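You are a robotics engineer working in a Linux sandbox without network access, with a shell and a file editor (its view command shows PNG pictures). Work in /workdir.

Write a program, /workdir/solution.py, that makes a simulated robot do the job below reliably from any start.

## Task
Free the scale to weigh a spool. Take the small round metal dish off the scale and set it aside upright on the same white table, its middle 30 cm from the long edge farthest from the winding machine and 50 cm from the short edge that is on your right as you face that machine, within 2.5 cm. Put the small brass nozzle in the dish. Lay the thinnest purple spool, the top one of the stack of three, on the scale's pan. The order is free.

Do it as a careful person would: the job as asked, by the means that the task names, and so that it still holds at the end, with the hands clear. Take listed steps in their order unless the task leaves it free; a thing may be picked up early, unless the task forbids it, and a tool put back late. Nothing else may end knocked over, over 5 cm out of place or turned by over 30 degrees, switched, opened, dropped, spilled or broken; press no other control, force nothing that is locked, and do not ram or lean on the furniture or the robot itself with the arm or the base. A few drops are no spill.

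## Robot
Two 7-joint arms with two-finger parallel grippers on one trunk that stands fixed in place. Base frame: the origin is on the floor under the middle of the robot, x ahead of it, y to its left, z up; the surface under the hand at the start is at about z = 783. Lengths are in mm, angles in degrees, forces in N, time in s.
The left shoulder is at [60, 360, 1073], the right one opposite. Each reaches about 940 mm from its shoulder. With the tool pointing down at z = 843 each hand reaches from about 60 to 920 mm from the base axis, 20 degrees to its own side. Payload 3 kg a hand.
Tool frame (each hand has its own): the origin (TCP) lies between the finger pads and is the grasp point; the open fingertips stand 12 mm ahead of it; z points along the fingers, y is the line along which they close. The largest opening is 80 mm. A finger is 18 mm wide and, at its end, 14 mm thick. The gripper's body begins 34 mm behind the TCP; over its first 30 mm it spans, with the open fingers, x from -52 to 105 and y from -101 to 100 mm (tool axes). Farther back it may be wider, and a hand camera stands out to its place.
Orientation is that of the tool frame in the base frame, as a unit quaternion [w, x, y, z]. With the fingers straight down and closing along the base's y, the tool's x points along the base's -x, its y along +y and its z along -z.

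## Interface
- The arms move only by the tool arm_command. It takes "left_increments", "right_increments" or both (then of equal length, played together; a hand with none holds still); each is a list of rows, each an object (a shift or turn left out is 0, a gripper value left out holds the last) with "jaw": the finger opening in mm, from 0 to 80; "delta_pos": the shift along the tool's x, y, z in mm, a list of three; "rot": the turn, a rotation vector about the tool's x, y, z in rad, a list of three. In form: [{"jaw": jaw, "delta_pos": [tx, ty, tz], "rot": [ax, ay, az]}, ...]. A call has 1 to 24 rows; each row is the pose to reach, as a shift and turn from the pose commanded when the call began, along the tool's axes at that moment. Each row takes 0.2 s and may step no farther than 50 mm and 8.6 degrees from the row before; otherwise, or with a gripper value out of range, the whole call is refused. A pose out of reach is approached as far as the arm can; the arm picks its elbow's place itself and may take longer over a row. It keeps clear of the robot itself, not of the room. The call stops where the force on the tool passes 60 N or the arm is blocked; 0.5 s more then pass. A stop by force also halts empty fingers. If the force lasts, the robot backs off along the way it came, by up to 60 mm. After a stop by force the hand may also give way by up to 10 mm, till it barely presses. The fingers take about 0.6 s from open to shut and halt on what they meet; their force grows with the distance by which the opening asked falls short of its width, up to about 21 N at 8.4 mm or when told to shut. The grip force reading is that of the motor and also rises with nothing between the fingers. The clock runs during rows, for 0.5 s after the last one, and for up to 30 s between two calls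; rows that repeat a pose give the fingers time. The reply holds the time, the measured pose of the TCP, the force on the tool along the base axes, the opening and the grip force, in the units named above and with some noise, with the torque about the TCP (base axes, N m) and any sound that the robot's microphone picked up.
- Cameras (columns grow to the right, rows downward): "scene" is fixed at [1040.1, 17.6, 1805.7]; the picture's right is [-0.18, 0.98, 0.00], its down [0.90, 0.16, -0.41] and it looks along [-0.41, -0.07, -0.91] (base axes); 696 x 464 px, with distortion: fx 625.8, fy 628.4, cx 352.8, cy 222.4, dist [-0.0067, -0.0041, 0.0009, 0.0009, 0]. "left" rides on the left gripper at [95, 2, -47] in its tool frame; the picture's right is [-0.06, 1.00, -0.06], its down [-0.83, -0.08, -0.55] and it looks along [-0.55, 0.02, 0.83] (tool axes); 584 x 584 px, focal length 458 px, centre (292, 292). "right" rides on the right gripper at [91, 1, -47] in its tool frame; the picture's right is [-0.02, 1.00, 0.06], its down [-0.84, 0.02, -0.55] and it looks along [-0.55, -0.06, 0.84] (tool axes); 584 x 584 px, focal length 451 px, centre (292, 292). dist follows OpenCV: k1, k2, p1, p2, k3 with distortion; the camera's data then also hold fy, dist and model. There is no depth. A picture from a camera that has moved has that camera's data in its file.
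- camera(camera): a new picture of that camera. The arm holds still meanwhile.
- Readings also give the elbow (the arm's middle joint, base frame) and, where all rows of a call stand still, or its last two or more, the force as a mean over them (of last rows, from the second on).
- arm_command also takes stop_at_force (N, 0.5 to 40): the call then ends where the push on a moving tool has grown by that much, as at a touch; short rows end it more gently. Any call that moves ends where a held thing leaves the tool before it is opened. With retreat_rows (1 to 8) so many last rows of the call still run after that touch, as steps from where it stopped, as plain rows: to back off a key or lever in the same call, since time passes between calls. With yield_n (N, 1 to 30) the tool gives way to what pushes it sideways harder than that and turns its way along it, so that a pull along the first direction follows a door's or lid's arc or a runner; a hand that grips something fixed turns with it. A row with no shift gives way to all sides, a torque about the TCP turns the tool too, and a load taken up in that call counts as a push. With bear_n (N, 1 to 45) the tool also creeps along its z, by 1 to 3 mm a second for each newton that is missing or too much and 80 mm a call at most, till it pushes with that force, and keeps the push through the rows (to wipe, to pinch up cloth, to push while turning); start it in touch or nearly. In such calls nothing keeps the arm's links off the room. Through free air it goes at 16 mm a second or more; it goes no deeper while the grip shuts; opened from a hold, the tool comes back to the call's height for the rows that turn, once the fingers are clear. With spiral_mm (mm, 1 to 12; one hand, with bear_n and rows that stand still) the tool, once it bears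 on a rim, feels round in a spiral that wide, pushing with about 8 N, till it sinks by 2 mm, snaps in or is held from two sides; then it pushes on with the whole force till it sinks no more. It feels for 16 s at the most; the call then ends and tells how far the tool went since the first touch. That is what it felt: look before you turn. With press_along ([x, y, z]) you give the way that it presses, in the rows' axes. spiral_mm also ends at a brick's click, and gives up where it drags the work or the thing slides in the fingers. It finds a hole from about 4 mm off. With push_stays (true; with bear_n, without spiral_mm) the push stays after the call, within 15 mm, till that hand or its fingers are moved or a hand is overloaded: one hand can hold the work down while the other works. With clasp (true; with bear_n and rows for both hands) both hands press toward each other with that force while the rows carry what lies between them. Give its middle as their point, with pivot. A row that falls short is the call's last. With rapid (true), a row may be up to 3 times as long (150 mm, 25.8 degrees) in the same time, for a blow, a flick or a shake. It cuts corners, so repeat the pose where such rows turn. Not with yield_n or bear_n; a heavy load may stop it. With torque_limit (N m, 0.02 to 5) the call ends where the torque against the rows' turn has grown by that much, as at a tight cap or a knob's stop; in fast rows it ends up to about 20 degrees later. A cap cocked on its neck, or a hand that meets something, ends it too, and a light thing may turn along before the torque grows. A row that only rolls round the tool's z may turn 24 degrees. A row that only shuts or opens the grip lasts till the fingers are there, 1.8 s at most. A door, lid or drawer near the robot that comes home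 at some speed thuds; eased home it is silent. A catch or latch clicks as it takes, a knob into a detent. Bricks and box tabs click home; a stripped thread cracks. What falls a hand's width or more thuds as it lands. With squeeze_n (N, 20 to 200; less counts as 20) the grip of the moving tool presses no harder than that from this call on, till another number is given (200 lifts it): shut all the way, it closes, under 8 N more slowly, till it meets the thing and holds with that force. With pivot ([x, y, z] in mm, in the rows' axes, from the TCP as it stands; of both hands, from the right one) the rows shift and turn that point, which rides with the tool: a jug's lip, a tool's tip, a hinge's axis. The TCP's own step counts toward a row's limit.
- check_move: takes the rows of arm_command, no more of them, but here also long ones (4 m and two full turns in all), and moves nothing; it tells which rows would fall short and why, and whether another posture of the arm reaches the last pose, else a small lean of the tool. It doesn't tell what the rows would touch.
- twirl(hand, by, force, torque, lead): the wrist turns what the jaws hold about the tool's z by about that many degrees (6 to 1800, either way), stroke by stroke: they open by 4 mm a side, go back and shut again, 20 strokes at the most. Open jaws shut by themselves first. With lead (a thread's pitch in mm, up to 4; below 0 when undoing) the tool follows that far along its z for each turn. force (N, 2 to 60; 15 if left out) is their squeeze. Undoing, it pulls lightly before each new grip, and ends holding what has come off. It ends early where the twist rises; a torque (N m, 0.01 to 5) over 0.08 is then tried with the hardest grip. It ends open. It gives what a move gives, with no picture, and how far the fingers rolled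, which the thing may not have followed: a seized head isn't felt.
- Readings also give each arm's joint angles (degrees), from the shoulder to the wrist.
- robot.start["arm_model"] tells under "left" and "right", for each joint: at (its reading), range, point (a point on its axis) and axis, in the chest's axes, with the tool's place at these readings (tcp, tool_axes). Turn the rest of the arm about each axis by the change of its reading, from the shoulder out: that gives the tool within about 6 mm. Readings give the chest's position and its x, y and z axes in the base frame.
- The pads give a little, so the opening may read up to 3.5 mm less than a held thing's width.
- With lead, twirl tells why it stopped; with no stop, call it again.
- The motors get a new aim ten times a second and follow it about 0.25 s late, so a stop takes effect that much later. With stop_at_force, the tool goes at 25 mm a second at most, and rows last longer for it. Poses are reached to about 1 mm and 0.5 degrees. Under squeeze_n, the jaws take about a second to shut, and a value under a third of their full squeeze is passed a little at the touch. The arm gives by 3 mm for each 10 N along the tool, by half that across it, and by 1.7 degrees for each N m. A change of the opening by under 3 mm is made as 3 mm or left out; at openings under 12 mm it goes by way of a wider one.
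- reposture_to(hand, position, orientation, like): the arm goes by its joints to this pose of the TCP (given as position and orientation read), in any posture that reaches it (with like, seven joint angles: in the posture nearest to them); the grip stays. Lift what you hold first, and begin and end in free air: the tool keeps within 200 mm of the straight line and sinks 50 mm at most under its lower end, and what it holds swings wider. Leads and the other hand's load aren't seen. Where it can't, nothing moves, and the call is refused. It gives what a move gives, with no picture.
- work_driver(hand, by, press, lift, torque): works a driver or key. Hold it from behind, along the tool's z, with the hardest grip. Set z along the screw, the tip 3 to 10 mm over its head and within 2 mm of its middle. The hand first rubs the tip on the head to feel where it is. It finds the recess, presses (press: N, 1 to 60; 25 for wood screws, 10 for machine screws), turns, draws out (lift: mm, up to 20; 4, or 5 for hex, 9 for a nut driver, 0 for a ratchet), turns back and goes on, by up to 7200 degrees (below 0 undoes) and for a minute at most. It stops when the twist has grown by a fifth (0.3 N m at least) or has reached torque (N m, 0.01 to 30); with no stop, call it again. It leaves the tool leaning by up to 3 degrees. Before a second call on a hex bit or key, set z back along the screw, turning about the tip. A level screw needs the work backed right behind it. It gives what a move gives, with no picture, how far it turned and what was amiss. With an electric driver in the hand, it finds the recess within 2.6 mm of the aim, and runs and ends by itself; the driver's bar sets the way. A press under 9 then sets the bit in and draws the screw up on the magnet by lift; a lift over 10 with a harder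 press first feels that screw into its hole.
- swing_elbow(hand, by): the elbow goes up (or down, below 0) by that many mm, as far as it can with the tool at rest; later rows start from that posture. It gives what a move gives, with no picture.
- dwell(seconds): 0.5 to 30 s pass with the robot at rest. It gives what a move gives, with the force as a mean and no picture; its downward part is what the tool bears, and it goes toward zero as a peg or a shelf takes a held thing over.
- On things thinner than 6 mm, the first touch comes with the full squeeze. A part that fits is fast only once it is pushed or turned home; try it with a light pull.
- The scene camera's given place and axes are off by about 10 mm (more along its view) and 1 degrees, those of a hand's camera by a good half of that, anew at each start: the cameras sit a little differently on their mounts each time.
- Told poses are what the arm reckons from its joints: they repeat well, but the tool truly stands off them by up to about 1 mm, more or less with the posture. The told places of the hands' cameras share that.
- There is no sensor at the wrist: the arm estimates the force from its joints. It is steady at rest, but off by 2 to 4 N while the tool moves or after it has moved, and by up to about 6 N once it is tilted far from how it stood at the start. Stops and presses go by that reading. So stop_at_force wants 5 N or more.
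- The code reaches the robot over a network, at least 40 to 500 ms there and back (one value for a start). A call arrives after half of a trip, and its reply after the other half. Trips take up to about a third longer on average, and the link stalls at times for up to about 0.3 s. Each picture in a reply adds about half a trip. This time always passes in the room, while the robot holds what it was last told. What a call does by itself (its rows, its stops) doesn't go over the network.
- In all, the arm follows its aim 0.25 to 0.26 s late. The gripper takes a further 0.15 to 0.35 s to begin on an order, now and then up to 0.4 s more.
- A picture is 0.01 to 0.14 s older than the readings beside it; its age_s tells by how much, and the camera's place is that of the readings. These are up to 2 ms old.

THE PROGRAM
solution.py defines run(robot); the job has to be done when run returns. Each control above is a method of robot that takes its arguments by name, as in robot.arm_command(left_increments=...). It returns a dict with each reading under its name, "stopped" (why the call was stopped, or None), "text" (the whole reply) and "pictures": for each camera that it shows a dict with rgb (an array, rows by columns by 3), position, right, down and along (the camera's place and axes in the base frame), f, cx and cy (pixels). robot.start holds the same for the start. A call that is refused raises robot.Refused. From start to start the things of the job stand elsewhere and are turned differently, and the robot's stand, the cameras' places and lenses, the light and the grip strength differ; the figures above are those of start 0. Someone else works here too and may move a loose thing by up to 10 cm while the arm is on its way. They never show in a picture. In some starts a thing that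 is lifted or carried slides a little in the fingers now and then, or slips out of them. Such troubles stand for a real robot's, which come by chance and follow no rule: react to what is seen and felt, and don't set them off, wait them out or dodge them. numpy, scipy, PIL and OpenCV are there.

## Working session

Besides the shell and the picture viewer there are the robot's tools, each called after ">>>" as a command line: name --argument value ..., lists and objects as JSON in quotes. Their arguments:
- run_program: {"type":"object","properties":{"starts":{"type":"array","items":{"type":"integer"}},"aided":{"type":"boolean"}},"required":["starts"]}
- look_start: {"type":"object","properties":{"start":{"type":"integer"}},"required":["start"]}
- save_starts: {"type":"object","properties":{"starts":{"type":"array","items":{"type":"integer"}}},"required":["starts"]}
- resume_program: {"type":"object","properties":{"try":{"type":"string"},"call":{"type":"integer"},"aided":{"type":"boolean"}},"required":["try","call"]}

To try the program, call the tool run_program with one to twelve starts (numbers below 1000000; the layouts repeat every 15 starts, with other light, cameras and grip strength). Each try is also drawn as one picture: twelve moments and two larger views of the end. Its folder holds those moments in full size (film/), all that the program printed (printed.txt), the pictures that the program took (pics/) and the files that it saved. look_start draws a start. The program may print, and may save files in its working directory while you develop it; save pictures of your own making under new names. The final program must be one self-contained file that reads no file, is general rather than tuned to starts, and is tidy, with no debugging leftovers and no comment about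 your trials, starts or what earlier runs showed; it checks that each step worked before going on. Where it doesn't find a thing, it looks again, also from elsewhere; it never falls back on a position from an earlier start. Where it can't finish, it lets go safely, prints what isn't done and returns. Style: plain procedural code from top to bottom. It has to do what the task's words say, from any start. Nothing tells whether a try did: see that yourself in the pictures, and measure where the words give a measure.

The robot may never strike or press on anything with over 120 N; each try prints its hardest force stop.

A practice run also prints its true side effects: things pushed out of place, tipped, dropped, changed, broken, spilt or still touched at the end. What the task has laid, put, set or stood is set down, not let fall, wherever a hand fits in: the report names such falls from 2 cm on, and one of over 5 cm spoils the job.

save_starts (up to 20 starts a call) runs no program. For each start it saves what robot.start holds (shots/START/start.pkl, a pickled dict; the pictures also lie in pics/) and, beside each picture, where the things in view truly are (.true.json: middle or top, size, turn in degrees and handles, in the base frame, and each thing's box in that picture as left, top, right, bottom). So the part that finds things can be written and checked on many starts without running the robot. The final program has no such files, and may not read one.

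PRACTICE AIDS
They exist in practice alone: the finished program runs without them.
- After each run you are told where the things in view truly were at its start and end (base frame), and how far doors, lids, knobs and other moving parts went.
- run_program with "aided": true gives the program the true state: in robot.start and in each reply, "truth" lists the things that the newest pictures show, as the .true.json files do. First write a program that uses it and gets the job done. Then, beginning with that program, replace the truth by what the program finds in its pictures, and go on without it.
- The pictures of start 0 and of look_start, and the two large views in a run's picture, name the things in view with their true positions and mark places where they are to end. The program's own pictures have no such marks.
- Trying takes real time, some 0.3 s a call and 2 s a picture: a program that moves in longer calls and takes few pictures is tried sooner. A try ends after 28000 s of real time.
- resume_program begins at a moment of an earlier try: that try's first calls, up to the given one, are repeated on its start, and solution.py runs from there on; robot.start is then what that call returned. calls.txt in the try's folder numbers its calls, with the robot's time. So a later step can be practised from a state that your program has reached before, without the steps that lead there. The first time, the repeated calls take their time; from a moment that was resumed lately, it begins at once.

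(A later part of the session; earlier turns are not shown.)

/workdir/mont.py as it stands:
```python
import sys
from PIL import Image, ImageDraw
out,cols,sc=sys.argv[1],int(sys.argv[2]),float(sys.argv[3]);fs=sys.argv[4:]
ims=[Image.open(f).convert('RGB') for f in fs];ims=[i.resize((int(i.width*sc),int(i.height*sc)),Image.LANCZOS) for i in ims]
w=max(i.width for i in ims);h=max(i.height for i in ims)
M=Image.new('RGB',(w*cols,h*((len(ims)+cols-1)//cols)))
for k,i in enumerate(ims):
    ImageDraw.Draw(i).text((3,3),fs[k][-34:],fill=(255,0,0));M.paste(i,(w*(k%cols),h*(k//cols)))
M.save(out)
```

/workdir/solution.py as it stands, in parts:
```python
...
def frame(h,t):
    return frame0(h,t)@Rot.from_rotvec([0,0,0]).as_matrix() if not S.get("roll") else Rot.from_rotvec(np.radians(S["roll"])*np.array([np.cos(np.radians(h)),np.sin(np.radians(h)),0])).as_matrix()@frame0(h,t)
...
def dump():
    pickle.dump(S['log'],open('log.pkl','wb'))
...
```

View /workdir/pics/a.png

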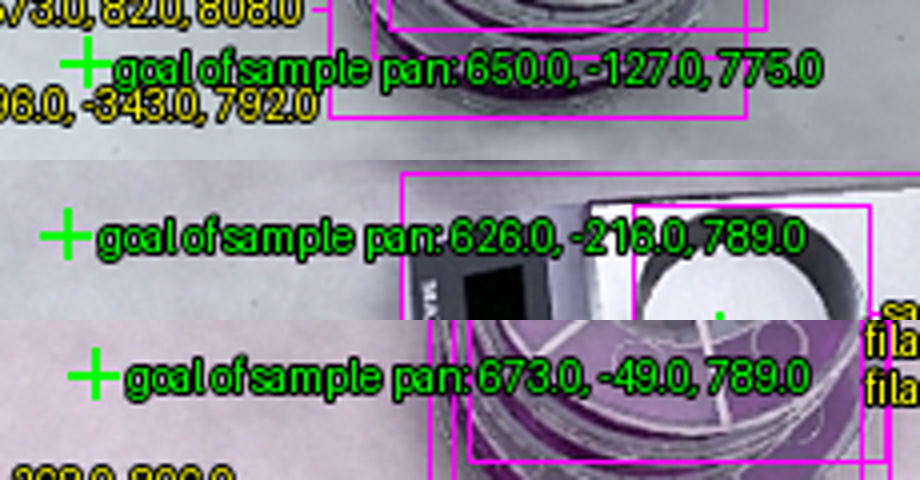

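```bash
mkdir -p /workdir/src && cd /workdir && cat > src/a_head.py <<'E'
"""Free the scale: dish to its spot on the table, nozzle into the dish, top spool onto the pan.

Lengths are in mm and angles in degrees, in the robot's base frame. The dict `s` that is handed
from function to function holds the robot, its newest reading and what has been seen so far.
"""
import itertools

import cv2
import numpy as np
from scipy.optimize import least_squares
from scipy.spatial.transform import Rotation

UP = np.array([0.0, 0.0, 1.0])
SIDE = {"left": 1, "right": -1}

# The arm: link lengths, and where the wrist sits behind and beside the grasp point.
UPPER_ARM, FOREARM, FOREARM_BEND = 326.6, 392.8, 12.1
WRIST_BACK, WRIST_ASIDE = 207.0, 88.0
INFEASIBLE = 1000.0

# The hand as balls (x, y, z, radius) in the tool frame: body, camera, box at the back, flange.
HAND = np.array(
    [(x, y, -34, 0) for x in (-21, 21) for y in range(-100, 101, 25)]
    + [(x, y, -100, 0) for x in (-32, 32) for y in (-104, -50, 50, 104)]
    + [(x, y, z, 0) for x, z in ((80, -32), (108, -45), (108, -75), (-52, -42), (-52, -90))
       for y in (-24, 24)]
    + [(0, 0, -135, 55), (0, 0, -WRIST_BACK, 58)], float)
FINGERTIPS = np.array([(x, y, 12, 0) for x in (-9, 9) for y in (-54, 0, 54)], float)

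# Nominal shapes of the things; places, heights and tilts are measured.
DISH_RIM, DISH_FLOOR, DISH_HEIGHT = 45.0, 38.0, 36.0
SPOOL_RIM, SPOOL_HOLE, SPOOL_HEIGHT = 82.5, 26.5, 40.0
BIG_SPOOL_RIM, BIG_SPOOL_HEIGHT, STACK_HEIGHT = 100.0, 66.0, 156.0
NOZZLE_FLATS, NOZZLE_HEX, NOZZLE_HEIGHT = 28.0, 14.0, 34.0
PAN_HALF, PAN_HEIGHT, PANEL_WIDTH = (110.0, 105.0), 88.0, 80.0
MACHINE_GAP = 50.0

# Where the dish is to stand.
FROM_LONG_EDGE, FROM_SHORT_EDGE, GOAL_TOLERANCE = 300.0, 500.0, 25.0
E
cat > src/b_motion.py <<'E'


# ---------------------------------------------------------------- geometry

def unit(v):
    return v / np.maximum(np.linalg.norm(v, axis=-1, keepdims=True), 1e-9)


def direction(angle):
    """Level unit vector(s) at this angle from the base's x."""
    a = np.radians(angle)
    return np.stack([np.cos(a), np.sin(a), np.zeros_like(a)], -1)


def bearing(v):
    return np.degrees(np.arctan2(v[..., 1], v[..., 0]))


def turn(angle):
    """Rotation(s) about the vertical."""
    return Rotation.from_rotvec(np.multiply.outer(np.radians(angle), UP)).as_matrix()


def tipping(normal):
    """The least rotation(s) that take the vertical to this normal."""
    angle = np.arccos(np.clip(normal[..., 2:], -1, 1))
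    return Rotation.from_rotvec(unit(np.cross(UP, normal) + [1e-8, 0, 0]) * angle).as_matrix()


def tilt_of(normal):
    return np.degrees(np.arccos(np.clip(normal[..., 2], -1, 1)))


def flat_distance(a, b):
    return np.linalg.norm((np.asarray(a) - b)[..., :2], axis=-1)


def tool_axes(heading, lean, roll=0.0):
    """Tool axes with the camera's side toward `heading` and the fingers leaning that way."""
    angles = np.stack(np.broadcast_arrays(heading, roll, np.negative(lean)), -1)
    return Rotation.from_euler("ZXY", angles, degrees=True).as_matrix() * [1, -1, -1]


def tool_angles(hand, axes):
    """Heading, lean and roll of tool axes, the heading counted the way this wrist can turn."""
    heading, roll, back = Rotation.from_matrix(axes * [1, -1, -1]).as_euler("ZXY", degrees=True).T
    heading = SIDE[hand] * ((SIDE[hand] * heading + 80) % 360 - 80)
    return np.stack([heading, -back, roll], -1)


def solid(centre, top, radius=0.0, half=(0.0, 0.0), yaw=0.0):
    """An obstacle: an upright box with rounded corners, or a cylinder if it has only a radius."""
    return {"centre": np.array(centre[:2]), "top": top, "radius": radius,
            "half": np.array(half), "axes": turn(yaw)[:2, :2]}


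def side_gap(points, body):
    """Level distance of points from an obstacle's outline, below zero within it."""
    d = np.abs((points[..., :2] - body["centre"]) @ body["axes"]) - body["half"]
    return np.linalg.norm(np.maximum(d, 0), axis=-1) + np.minimum(d.max(-1), 0) - body["radius"]


def clearance(balls, solids):
    """For each set of balls, its least distance from the obstacles."""
    least = np.full(balls.shape[:-2], 1000.0)
    for body in solids:
        aside, above = side_gap(balls, body), balls[..., 2] - body["top"]
        gap = np.hypot(np.maximum(aside, 0), np.maximum(above, 0))
        gap += np.minimum(np.maximum(aside, above), 0) - balls[..., 3]
        least = np.minimum(least, gap.min(-1))
    return least


def carried(balls, places, axes):
    """Balls given in the tool frame, at each of these tool poses."""
    centres = places[:, None] + balls[:, :3] @ axes.transpose(0, 2, 1)
    return np.concatenate([centres, np.broadcast_to(balls[:, 3:], centres.shape[:2] + (1,))], -1)


# ---------------------------------------------------------------- what the arm can reach

def arm_posture(s, hand, places, axes):
    """The elbow-up posture at each tool pose: stretch, wrist bend, wrist twist, and its balls."""
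    shoulder, z = s["shoulder"][hand], axes[:, :, 2]
    flange = places - WRIST_BACK * z

    def across(v):
        return v - (v * z).sum(-1, keepdims=True) * z

    offset = unit(across((flange - shoulder) * [1, 1, 0]))
    for _ in range(12):
        wrist = flange - WRIST_ASIDE * offset
        stretch = np.linalg.norm(wrist - shoulder, axis=-1, keepdims=True)
        out = (wrist - shoulder) / stretch
        sag = unit(out * out[:, 2:] - UP)
        cosine = (FOREARM ** 2 + stretch ** 2 - UPPER_ARM ** 2) / (2 * FOREARM * stretch)
        dip = np.arccos(np.clip(cosine, -1, 1)) + np.radians(FOREARM_BEND)
        forearm = out * np.cos(dip) + sag * np.sin(dip)
        offset = unit(offset + 0.7 * unit(across(forearm)))
    bend = np.degrees(np.arcsin(np.clip((forearm * offset).sum(-1), -1, 1)))
    twist = np.degrees(np.arctan2(-(offset * axes[:, :, 1]).sum(-1),
                                  -(offset * axes[:, :, 0]).sum(-1)))
    twist = (SIDE[hand] * twist + 225) % 360 - 225
    pin = np.cross(z, offset)
    parts = [(wrist, 58), (wrist + 70 * pin, 58), (wrist - 70 * pin, 58), (wrist - 150 * forearm, 80)]
    links = np.stack([np.insert(centre, 3, radius, axis=1) for centre, radius in parts], 1)
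    return stretch[:, 0], bend, twist, np.concatenate([carried(HAND, places, axes), links], 1)


def shortfall(value, easy, limit):
    """A cost that is 0 up to `easy`, 1 at `limit`, and infeasible beyond it."""
    x = np.maximum((value - easy) / (limit - easy), 0)
    return x ** 2 + INFEASIBLE * (x > 1)


def pose_cost(s, hand, places, axes, solids):
    """How awkward each tool pose is for the arm, and how near it comes to the obstacles."""
    stretch, bend, twist, balls = arm_posture(s, hand, places, axes)
    return (shortfall(stretch, 690, 714) + shortfall(stretch, 330, 270) + shortfall(bend, 20, 6)
            + shortfall(twist, -185, -203) + shortfall(twist, 60, 95)
            + 2 * shortfall(clearance(balls, solids), 25, 3))


# ---------------------------------------------------------------- moving

def tool_pose(s, hand):
    w, x, y, z = s["reading"][hand + "_orientation"]
    return (np.array(s["reading"][hand + "_position"], float),
            Rotation.from_quat([x, y, z, w]).as_matrix())


def command(s, hand, rows, **options):
    s["reading"] = s["robot"].arm_command(**{hand + "_increments": rows}, **options)
    return s["reading"]["stopped"]


def follow(s, hand, places, axes, step, jaw=None, **options):
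    """Move through these tool poses, at most `step` mm a row. Returns why it stopped, if it did."""
    here, now = tool_pose(s, hand)
    way = np.hstack([np.vstack([here, places]), tool_angles(hand, np.array([now, *axes]))])
    change = np.diff(way, axis=0)
    lengths = np.maximum(np.linalg.norm(change[:, :3], axis=1) / step,
                         np.abs(change[:, 3:]).sum(1) / np.clip(step / 4, 2, 7.5))
    marks = np.concatenate([[0], np.cumsum(lengths + 1e-6)])
    stops = np.linspace(0, marks[-1], int(np.ceil(marks[-1])) + 1)[1:]
    way = np.column_stack([np.interp(stops, marks, column) for column in way.T])
    for part in np.array_split(way, int(np.ceil(len(way) / 24))):
        here, now = tool_pose(s, hand)
        shifts = (part[:, :3] - here) @ now
        turns = Rotation.from_matrix(now.T @ tool_axes(*part[:, 3:].T)).as_rotvec()
        if np.linalg.norm(shifts[0]) > 49 or np.degrees(np.linalg.norm(turns[0])) > 8.5:
            return "the arm fell short"
        rows = [{"delta_pos": a.tolist(), "rot": b.tolist()} for a, b in zip(shifts, turns)]
        if jaw is not None:
            rows[0]["jaw"] = float(jaw)
        if command(s, hand, rows, **options):
            break
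    return s["reading"]["stopped"]


def shift(s, hand, by, step, **options):
    here, now = tool_pose(s, hand)
    return follow(s, hand, [here + by], [now], step, **options)


def set_jaw(s, hand, opening):
    command(s, hand, [{"jaw": float(np.clip(opening, 0, 80))}] * 2)


def route(s, hand, place, axes, solids, load, margin):
    """Tool poses from here to above `place`: the lowest way over or round the obstacles."""
    here, now = tool_pose(s, hand)
    part = np.linspace(0, 1, 41)[:, None]
    angles = (1 - part) * tool_angles(hand, now) + part * tool_angles(hand, axes)
    turns = tool_axes(*angles.T)
    aside = unit(np.cross(UP, place - here))
    best = None
    for bow in (0, -20, 20, -45, 45, -80, 80):
        places = (1 - part) * here + part * place + 4 * part * (1 - part) * bow * aside
        if load is not FINGERTIPS:
            places[:, 2] = min(here[2], place[2])
        balls = np.concatenate([arm_posture(s, hand, places, turns)[3],
                                carried(load, places, turns)], 1)
        room = balls[..., 3] + margin
        lift = np.zeros(len(places))
        for body in solids:
            if np.isfinite(body["top"]):
                gap = np.maximum(side_gap(balls, body) - 8, 0)
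                need = body["top"] + np.sqrt(np.maximum(room ** 2 - gap ** 2, 0)) - balls[..., 2]
                lift = np.maximum(lift, np.where(gap < room, need, 0).max(1))
        apart = np.abs(part - part.T) * max(flat_distance(here, place), 100)
        places[:, 2] = (places[:, 2] + lift - 1.5 * apart).max(1)
        cost = (pose_cost(s, hand, places, turns, solids).mean()
                + places[:, 2].mean() / 10 + abs(bow) / 60)
        if best is None or cost < best[0]:
            best = cost, places
    return best[1], turns


def travel(s, hand, place, axes, jaw=None):
    """Take the empty hand to a pose in free air. Returns whether it got there."""
    for _ in range(3):
        places, turns = route(s, hand, place, axes, obstacles(s), FINGERTIPS, 30)
        follow(s, hand, [*places, place], [*turns, axes], 36, jaw)
        here, now = tool_pose(s, hand)
        if np.linalg.norm(here - place) < 6 and np.trace(now.T @ axes) > 2.997:
            return True
    return False


def park(s, hand):
    """Lift the hand and take it to its own side, out of the other arm's way."""
    place = s["shoulder"][hand] + [420, 90 * SIDE[hand], 70]
    if np.linalg.norm(tool_pose(s, hand)[0] - place) > 20:
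        travel(s, hand, place, tool_axes(30 * SIDE[hand], 10), 80)
E
cat > src/collect.py <<'E'

import pickle
def obstacles(s): return s['solids']
def tr(r,name): return [t for t in r['truth'] if t['name']==name]
def snap(s,cam,tag):
    r=s['robot'].camera(camera=cam);p=dict(r['pictures'][cam]);p.update(cam=cam,tag=tag,reading={k:v for k,v in s['reading'].items() if k not in('pictures','truth','arm_model')},truth=r['truth']);s['log'].append(p);return r
def aim_pose(s,hand,aim,dist,h,t):
    R=tool_axes(h,t);pos,ax=s['mount'][hand]
    return np.array(aim)-R@(pos+dist*ax),R
def go(s,hand,p,R):
    ok=travel(s,hand,p,R,80)
    a=arm_posture(s,hand,p[None],R[None])
    print(hand,ok,p.round(),[round(float(x[0])) for x in a[:3]],s['reading'][hand+'_joint angles'],s['reading']['stopped'])
def run(robot):
    r=robot.start
    s=dict(robot=robot,reading=r,shoulder={h:np.array([60,360*SIDE[h],1073.]) for h in SIDE},log=[],mount={})
    for c,p in r['pictures'].items():
        s['log'].append({**p,'cam':c,'tag':'survey','reading':{k:v for k,v in r.items() if k not in('pictures','truth')},'truth':r['truth']})
    for h in SIDE:
        P,R=tool_pose(s,h);p=r['pictures'][h];s['mount'][h]=(R.T@(p['position']-P),R.T@p['along'])
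    s['solids']=[solid((0,0),960,5000)]
    z=783
    for h,views in (('right',[((600,-250),400,-120,0),((600,-250),330,-60,10),((540,-200),480,0,30),((480,-500),520,-20,30),((770,-480),520,-20,32),((770,-250),500,0,32)]),
                    ('left',[((600,380),400,120,0),((600,380),330,60,10),((540,330),480,10,30),((600,100),520,0,30),((790,50),500,0,34),((790,260),480,10,34)])):
        for aim,d,hd,t in views:
            go(s,h,*aim_pose(s,h,[*aim,z],d,hd,t));snap(s,h,'survey')
        park(s,h)
    snap(s,'scene','survey')
    d=np.array(tr(r,'sample pan')[0]['centre'])+18*UP;n=np.array(tr(r,'brass nozzle')[0]['centre'])
    sp=np.array(max(tr(r,'filament spool'),key=lambda t:t['centre'][2])['centre'])+20*UP
    T=tr(r,'weighing table top')[0]
    s['solids']=[solid((0,0),880,5000),solid(sp,sp[2],95),solid(np.array(T['top'])+direction(T['yaw']+90)*(305+50+500),np.inf,0,(500,2000),T['yaw']+90)]
    for h,c,dist,tag in (('left',d,250,'dish'),('left',sp,290,'spool'),('right',n,220,'nozzle')):
        az=bearing(c-s['shoulder'][h])
        for side in (-1,1):
            C=np.array(list(itertools.product((0,15,30,45),(20,26,32,38,44),(0,30,60,90))),float)
            R=tool_axes(az+SIDE[h]*C[:,0],C[:,1]);pos,ax=s['mount'][h]
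            P=c-R@(pos+dist*ax+[0,side*0.22*dist,0])-C[:,2:]*direction(az)
            cost=pose_cost(s,h,P,R,s['solids'])+C[:,0]/100+np.abs(C[:,1]-32)/30+C[:,2]/50
            k=cost.argmin();print(tag,C[k],cost[k])
            go(s,h,P[k],R[k]);snap(s,h,tag)
        if tag=='spool':park(s,h)
    P,R=tool_pose(s,'right')
    for t in (0,30):
        for x in range(845+t*8//3,880+t*8//3,4):
            Q=tool_axes(-5,t);p=np.array([x,-360,850.])
            print(t,x,arm_posture(s,'right',p[None],Q[None])[0].round(1),robot.check_move(right_increments=[{'delta_pos':((p-P)@R).tolist(),'rot':Rotation.from_matrix(R.T@Q).as_rotvec().tolist()}])['text'][:120])
    pickle.dump(s['log'],open('log.pkl','wb'));print(' '*3000)
E
cat src/a_head.py src/b_motion.py src/collect.py > solution.py; df -h /workdir | tail -1
```

```text
/dev/vda        252G  1.5G   80G   2% /
```

>>> run_program --starts '[4]' --aided true

```text
start 4: the program ran to its end; ended at 68 s after 58 calls; force stops 0; side effects: none; picture: runs/007_start4/film.png
truly, at the start (base frame, mm): sample pan middle [923.0, 81.0, 892.0], turned -171.0 degrees; weighing table top top [671.0, -84.0, 786.0], turned -96.0 degrees; brass nozzle middle [749.0, -472.0, 803.0], turned 164.0 degrees; filament spool middle [588.0, -26.0, 922.0], turned -108.0 degrees; counting scale pan top [857.0, 24.0, 874.0], turned -9.0 degrees; filament spool middle [585.0, -21.0, 877.0], turned 64.0 degrees; cleaning rag middle [509.0, -277.0, 787.0], its own corners [[431.0, -169.0, 787.0], [441.0, -386.0, 787.0], [581.0, -383.0, 787.0], [571.0, -166.0, 787.0]], 100% lying open; filament spool middle [584.0, -6.0, 819.0], turned -115.0 degrees; marker pen middle [776.0, -335.0, 796.0], turned -69.0 degrees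; work order middle [606.0, 329.0, 787.0], its own corners [[498.0, 398.0, 787.0], [504.0, 251.0, 787.0], [714.0, 260.0, 787.0], [708.0, 407.0, 788.0]], 100% lying open; filament spool middle [579.0, -574.0, 819.0], turned -96.0 degrees
truly, at the end (base frame, mm): sample pan middle [923.0, 81.0, 892.0], turned -171.0 degrees; weighing table top top [671.0, -84.0, 786.0], turned -96.0 degrees; brass nozzle middle [749.0, -472.0, 803.0], turned 164.0 degrees; filament spool middle [588.0, -26.0, 922.0], turned -108.0 degrees; counting scale pan top [857.0, 24.0, 874.0], turned -9.0 degrees; marker pen middle [776.0, -335.0, 796.0], turned -69.0 degrees; filament spool middle [579.0, -574.0, 819.0], turned -96.0 degrees; cleaning rag middle [509.0, -277.0, 787.0], its own corners [[431.0, -169.0, 787.0], [441.0, -386.0, 787.0], [581.0, -383.0, 787.0], [571.0, -166.0, 787.0]], 100% lying open; counting scale tare key middle [903.0, -135.0, 839.0], slid to -0.0 (shut 0.0, open 2.0); line fifteen winder clamp lever middle [1067.0, -200.0, 961.0], turned to 0.0 degrees (shut 0.0, open 70.0); work order middle [606.0, 329.0, 787.0], its own corners [[498.0, 398.0, 787.0], [504.0, 251.0, 787.0], [714.0, 260.0, 787.0], [708.0, 407.0, 788.0]], 100% lying open; filament spool middle [585.0, -21.0, 877.0], turned 64.0 degrees; counting scale middle [851.0, -12.0, 830.0], turned -9.0 degrees; filament spool middle [584.0, -6.0, 819.0], turned -115.0 degrees
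truly, parts that move: counting scale tare key slides from 0 (shut) to 2 (open) mm: -0 at the start, -0 to -0 on the way, -0 at the end; line fifteen winder clamp lever turns from 0 (shut) to 70 (open) degrees: 0 at the start, 0 to 0 on the way, 0 at the end; line fifteen winder reset button slides from 0 (shut) to 4 (open) mm: -0 at the start, -0 to -0 on the way, -0 at the end
```

```bash
cd /workdir && d=$(ls -d runs/* | tail -1); cut -c1-200 $d/printed.txt | grep -v '^ *$'; python3 mont.py pics/a.png 6 0.48 $(ls $d/pics/*.png | grep -v 'scene\|000_')
```

```text
right True [ 562. -377. 1067.] [460, 60, -62] [3.9, -7.2, -5.8, 127.6, -0.5, 59.8, -61.8] None
right True [ 647. -280. 1021.] [514, 52, -103] [9.5, 8.8, 0.5, 116.0, -12.5, 52.3, -102.2] None
right True [ 516. -164. 1173.] [406, 41, -142] [22.4, -25.7, 3.1, 139.2, -17.3, 40.0, -143.8] None
right True [ 473. -457. 1213.] [369, 46, -169] [7.9, -43.1, -16.3, 144.9, -23.0, 49.2, -156.3] None
right True [ 749. -431. 1212.] [578, 43, -158] [14.3, 7.2, -20.0, 100.1, -8.7, 42.6, -160.2] None
right True [ 733. -213. 1192.] [565, 39, -160] [22.2, 6.6, -9.3, 103.8, -9.4, 38.4, -161.2] None
left True [ 510.  511. 1052.] [429, 57, -79] [9.4, -12.4, -27.0, 133.9, -6.6, 57.6, -73.4] None
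left True [ 629.  451. 1014.] [487, 47, -120] [15.0, 5.9, -22.7, 122.1, -7.6, 46.5, -122.8] None
left True [ 552.  347. 1175.] [395, 37, -161] [25.0, -28.7, -20.2, 140.0, -26.7, 40.6, -148.7] None
left True [ 620.  115. 1214.] [524, 46, -145] [35.8, -6.5, -9.3, 114.0, -19.7, 46.4, -143.1] None
left True [ 778.   65. 1195.] [646, 47, -147] [31.5, 24.0, -9.0, 78.8, -12.9, 47.1, -149.5] None
left True [ 775.  272. 1175.] [583, 38, -151] [20.4, 12.6, -13.0, 99.2, -12.4, 36.3, -153.5] None
dish [ 0. 38.  0.] 0.2
left True [ 869.   50. 1070.] [678, 31, -174] [22.8, 45.0, -2.4, 65.6, -1.5, 31.6, -175.2] None
dish [ 0. 38.  0.] 0.22542695760893783
left True [ 903.  154. 1070.] [679, 32, -188] [12.8, 45.3, 1.0, 65.3, 3.9, 31.5, -187.2] None
spool [ 0. 32.  0.] 0.0
left True [ 539.  -58. 1145.] [495, 29, -171] [30.8, -1.4, 10.3, 120.6, -4.8, 28.7, -171.4] None
spool [15. 32.  0.] 0.15
left True [ 595.   50. 1145.] [481, 29, -163] [24.9, -3.9, 5.5, 123.4, -8.7, 29.2, -164.4] None
nozzle [30. 32.  0.] 0.32190492237555074
right True [ 694. -465.  933.] [492, 18, -102] [11.3, 20.6, -22.8, 123.2, -39.5, 12.7, -112.3] None
nozzle [30. 32.  0.] 0.3
right True [ 755. -390.  933.] [544, 26, -102] [15.9, 28.2, -19.1, 110.3, -32.6, 20.9, -111.2] None
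0 845 [697.2] every row is in reach
0 849 [701.2] every row is in reach
0 853 [705.2] every row is in reach
0 857 [709.2] every row is in reach
0 861 [713.2] every row is in reach
0 865 [717.2] every row is in reach
0 869 [721.2] every row is in reach
0 873 [725.2] right hand would fall short: row 1 (row 1: the arm is stretched; short by 5.0 mm and 1.0 degrees; no clear posture reach
0 877 [729.2] right hand would fall short: row 1 (row 1: the arm is stretched; short by 6.0 mm and 2.0 degrees; no clear posture reach
30 925 [691.3] every row is in reach
30 929 [695.2] every row is in reach
30 933 [699.2] every row is in reach
30 937 [703.1] every row is in reach
30 941 [707.1] every row is in reach
30 945 [711.1] every row is in reach
30 949 [715.] every row is in reach
30 953 [719.] every row is in reach
30 957 [722.9] right hand would fall short: row 1 (row 1: the arm is stretched; short by 4.0 mm and 0.0 degrees; no clear posture reach
```

View /workdir/pics/a.png

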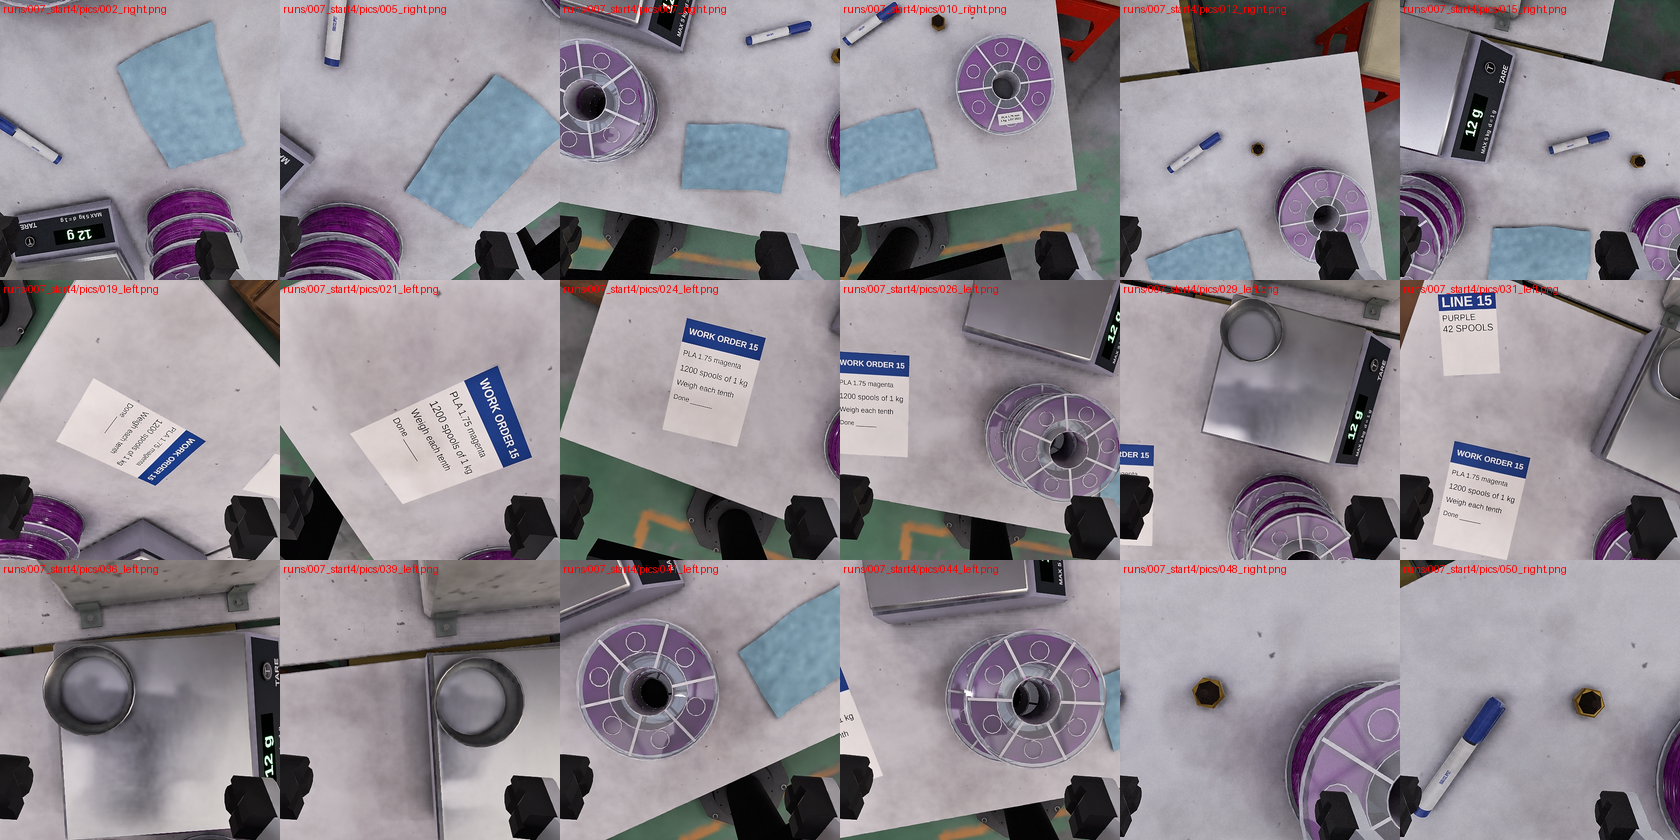

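```bash
cd /workdir && python3 - <<'E'
t=open('src/collect.py').read()
a=t.index("    P,R=tool_pose(s,'right')\n    for t in (0,30)");b=t.index("    pickle.dump")
open('src/collect.py','w').write(t[:a]+t[b:])
E
cat src/a_head.py src/b_motion.py src/collect.py > solution.py
```

```text
(no output)
```

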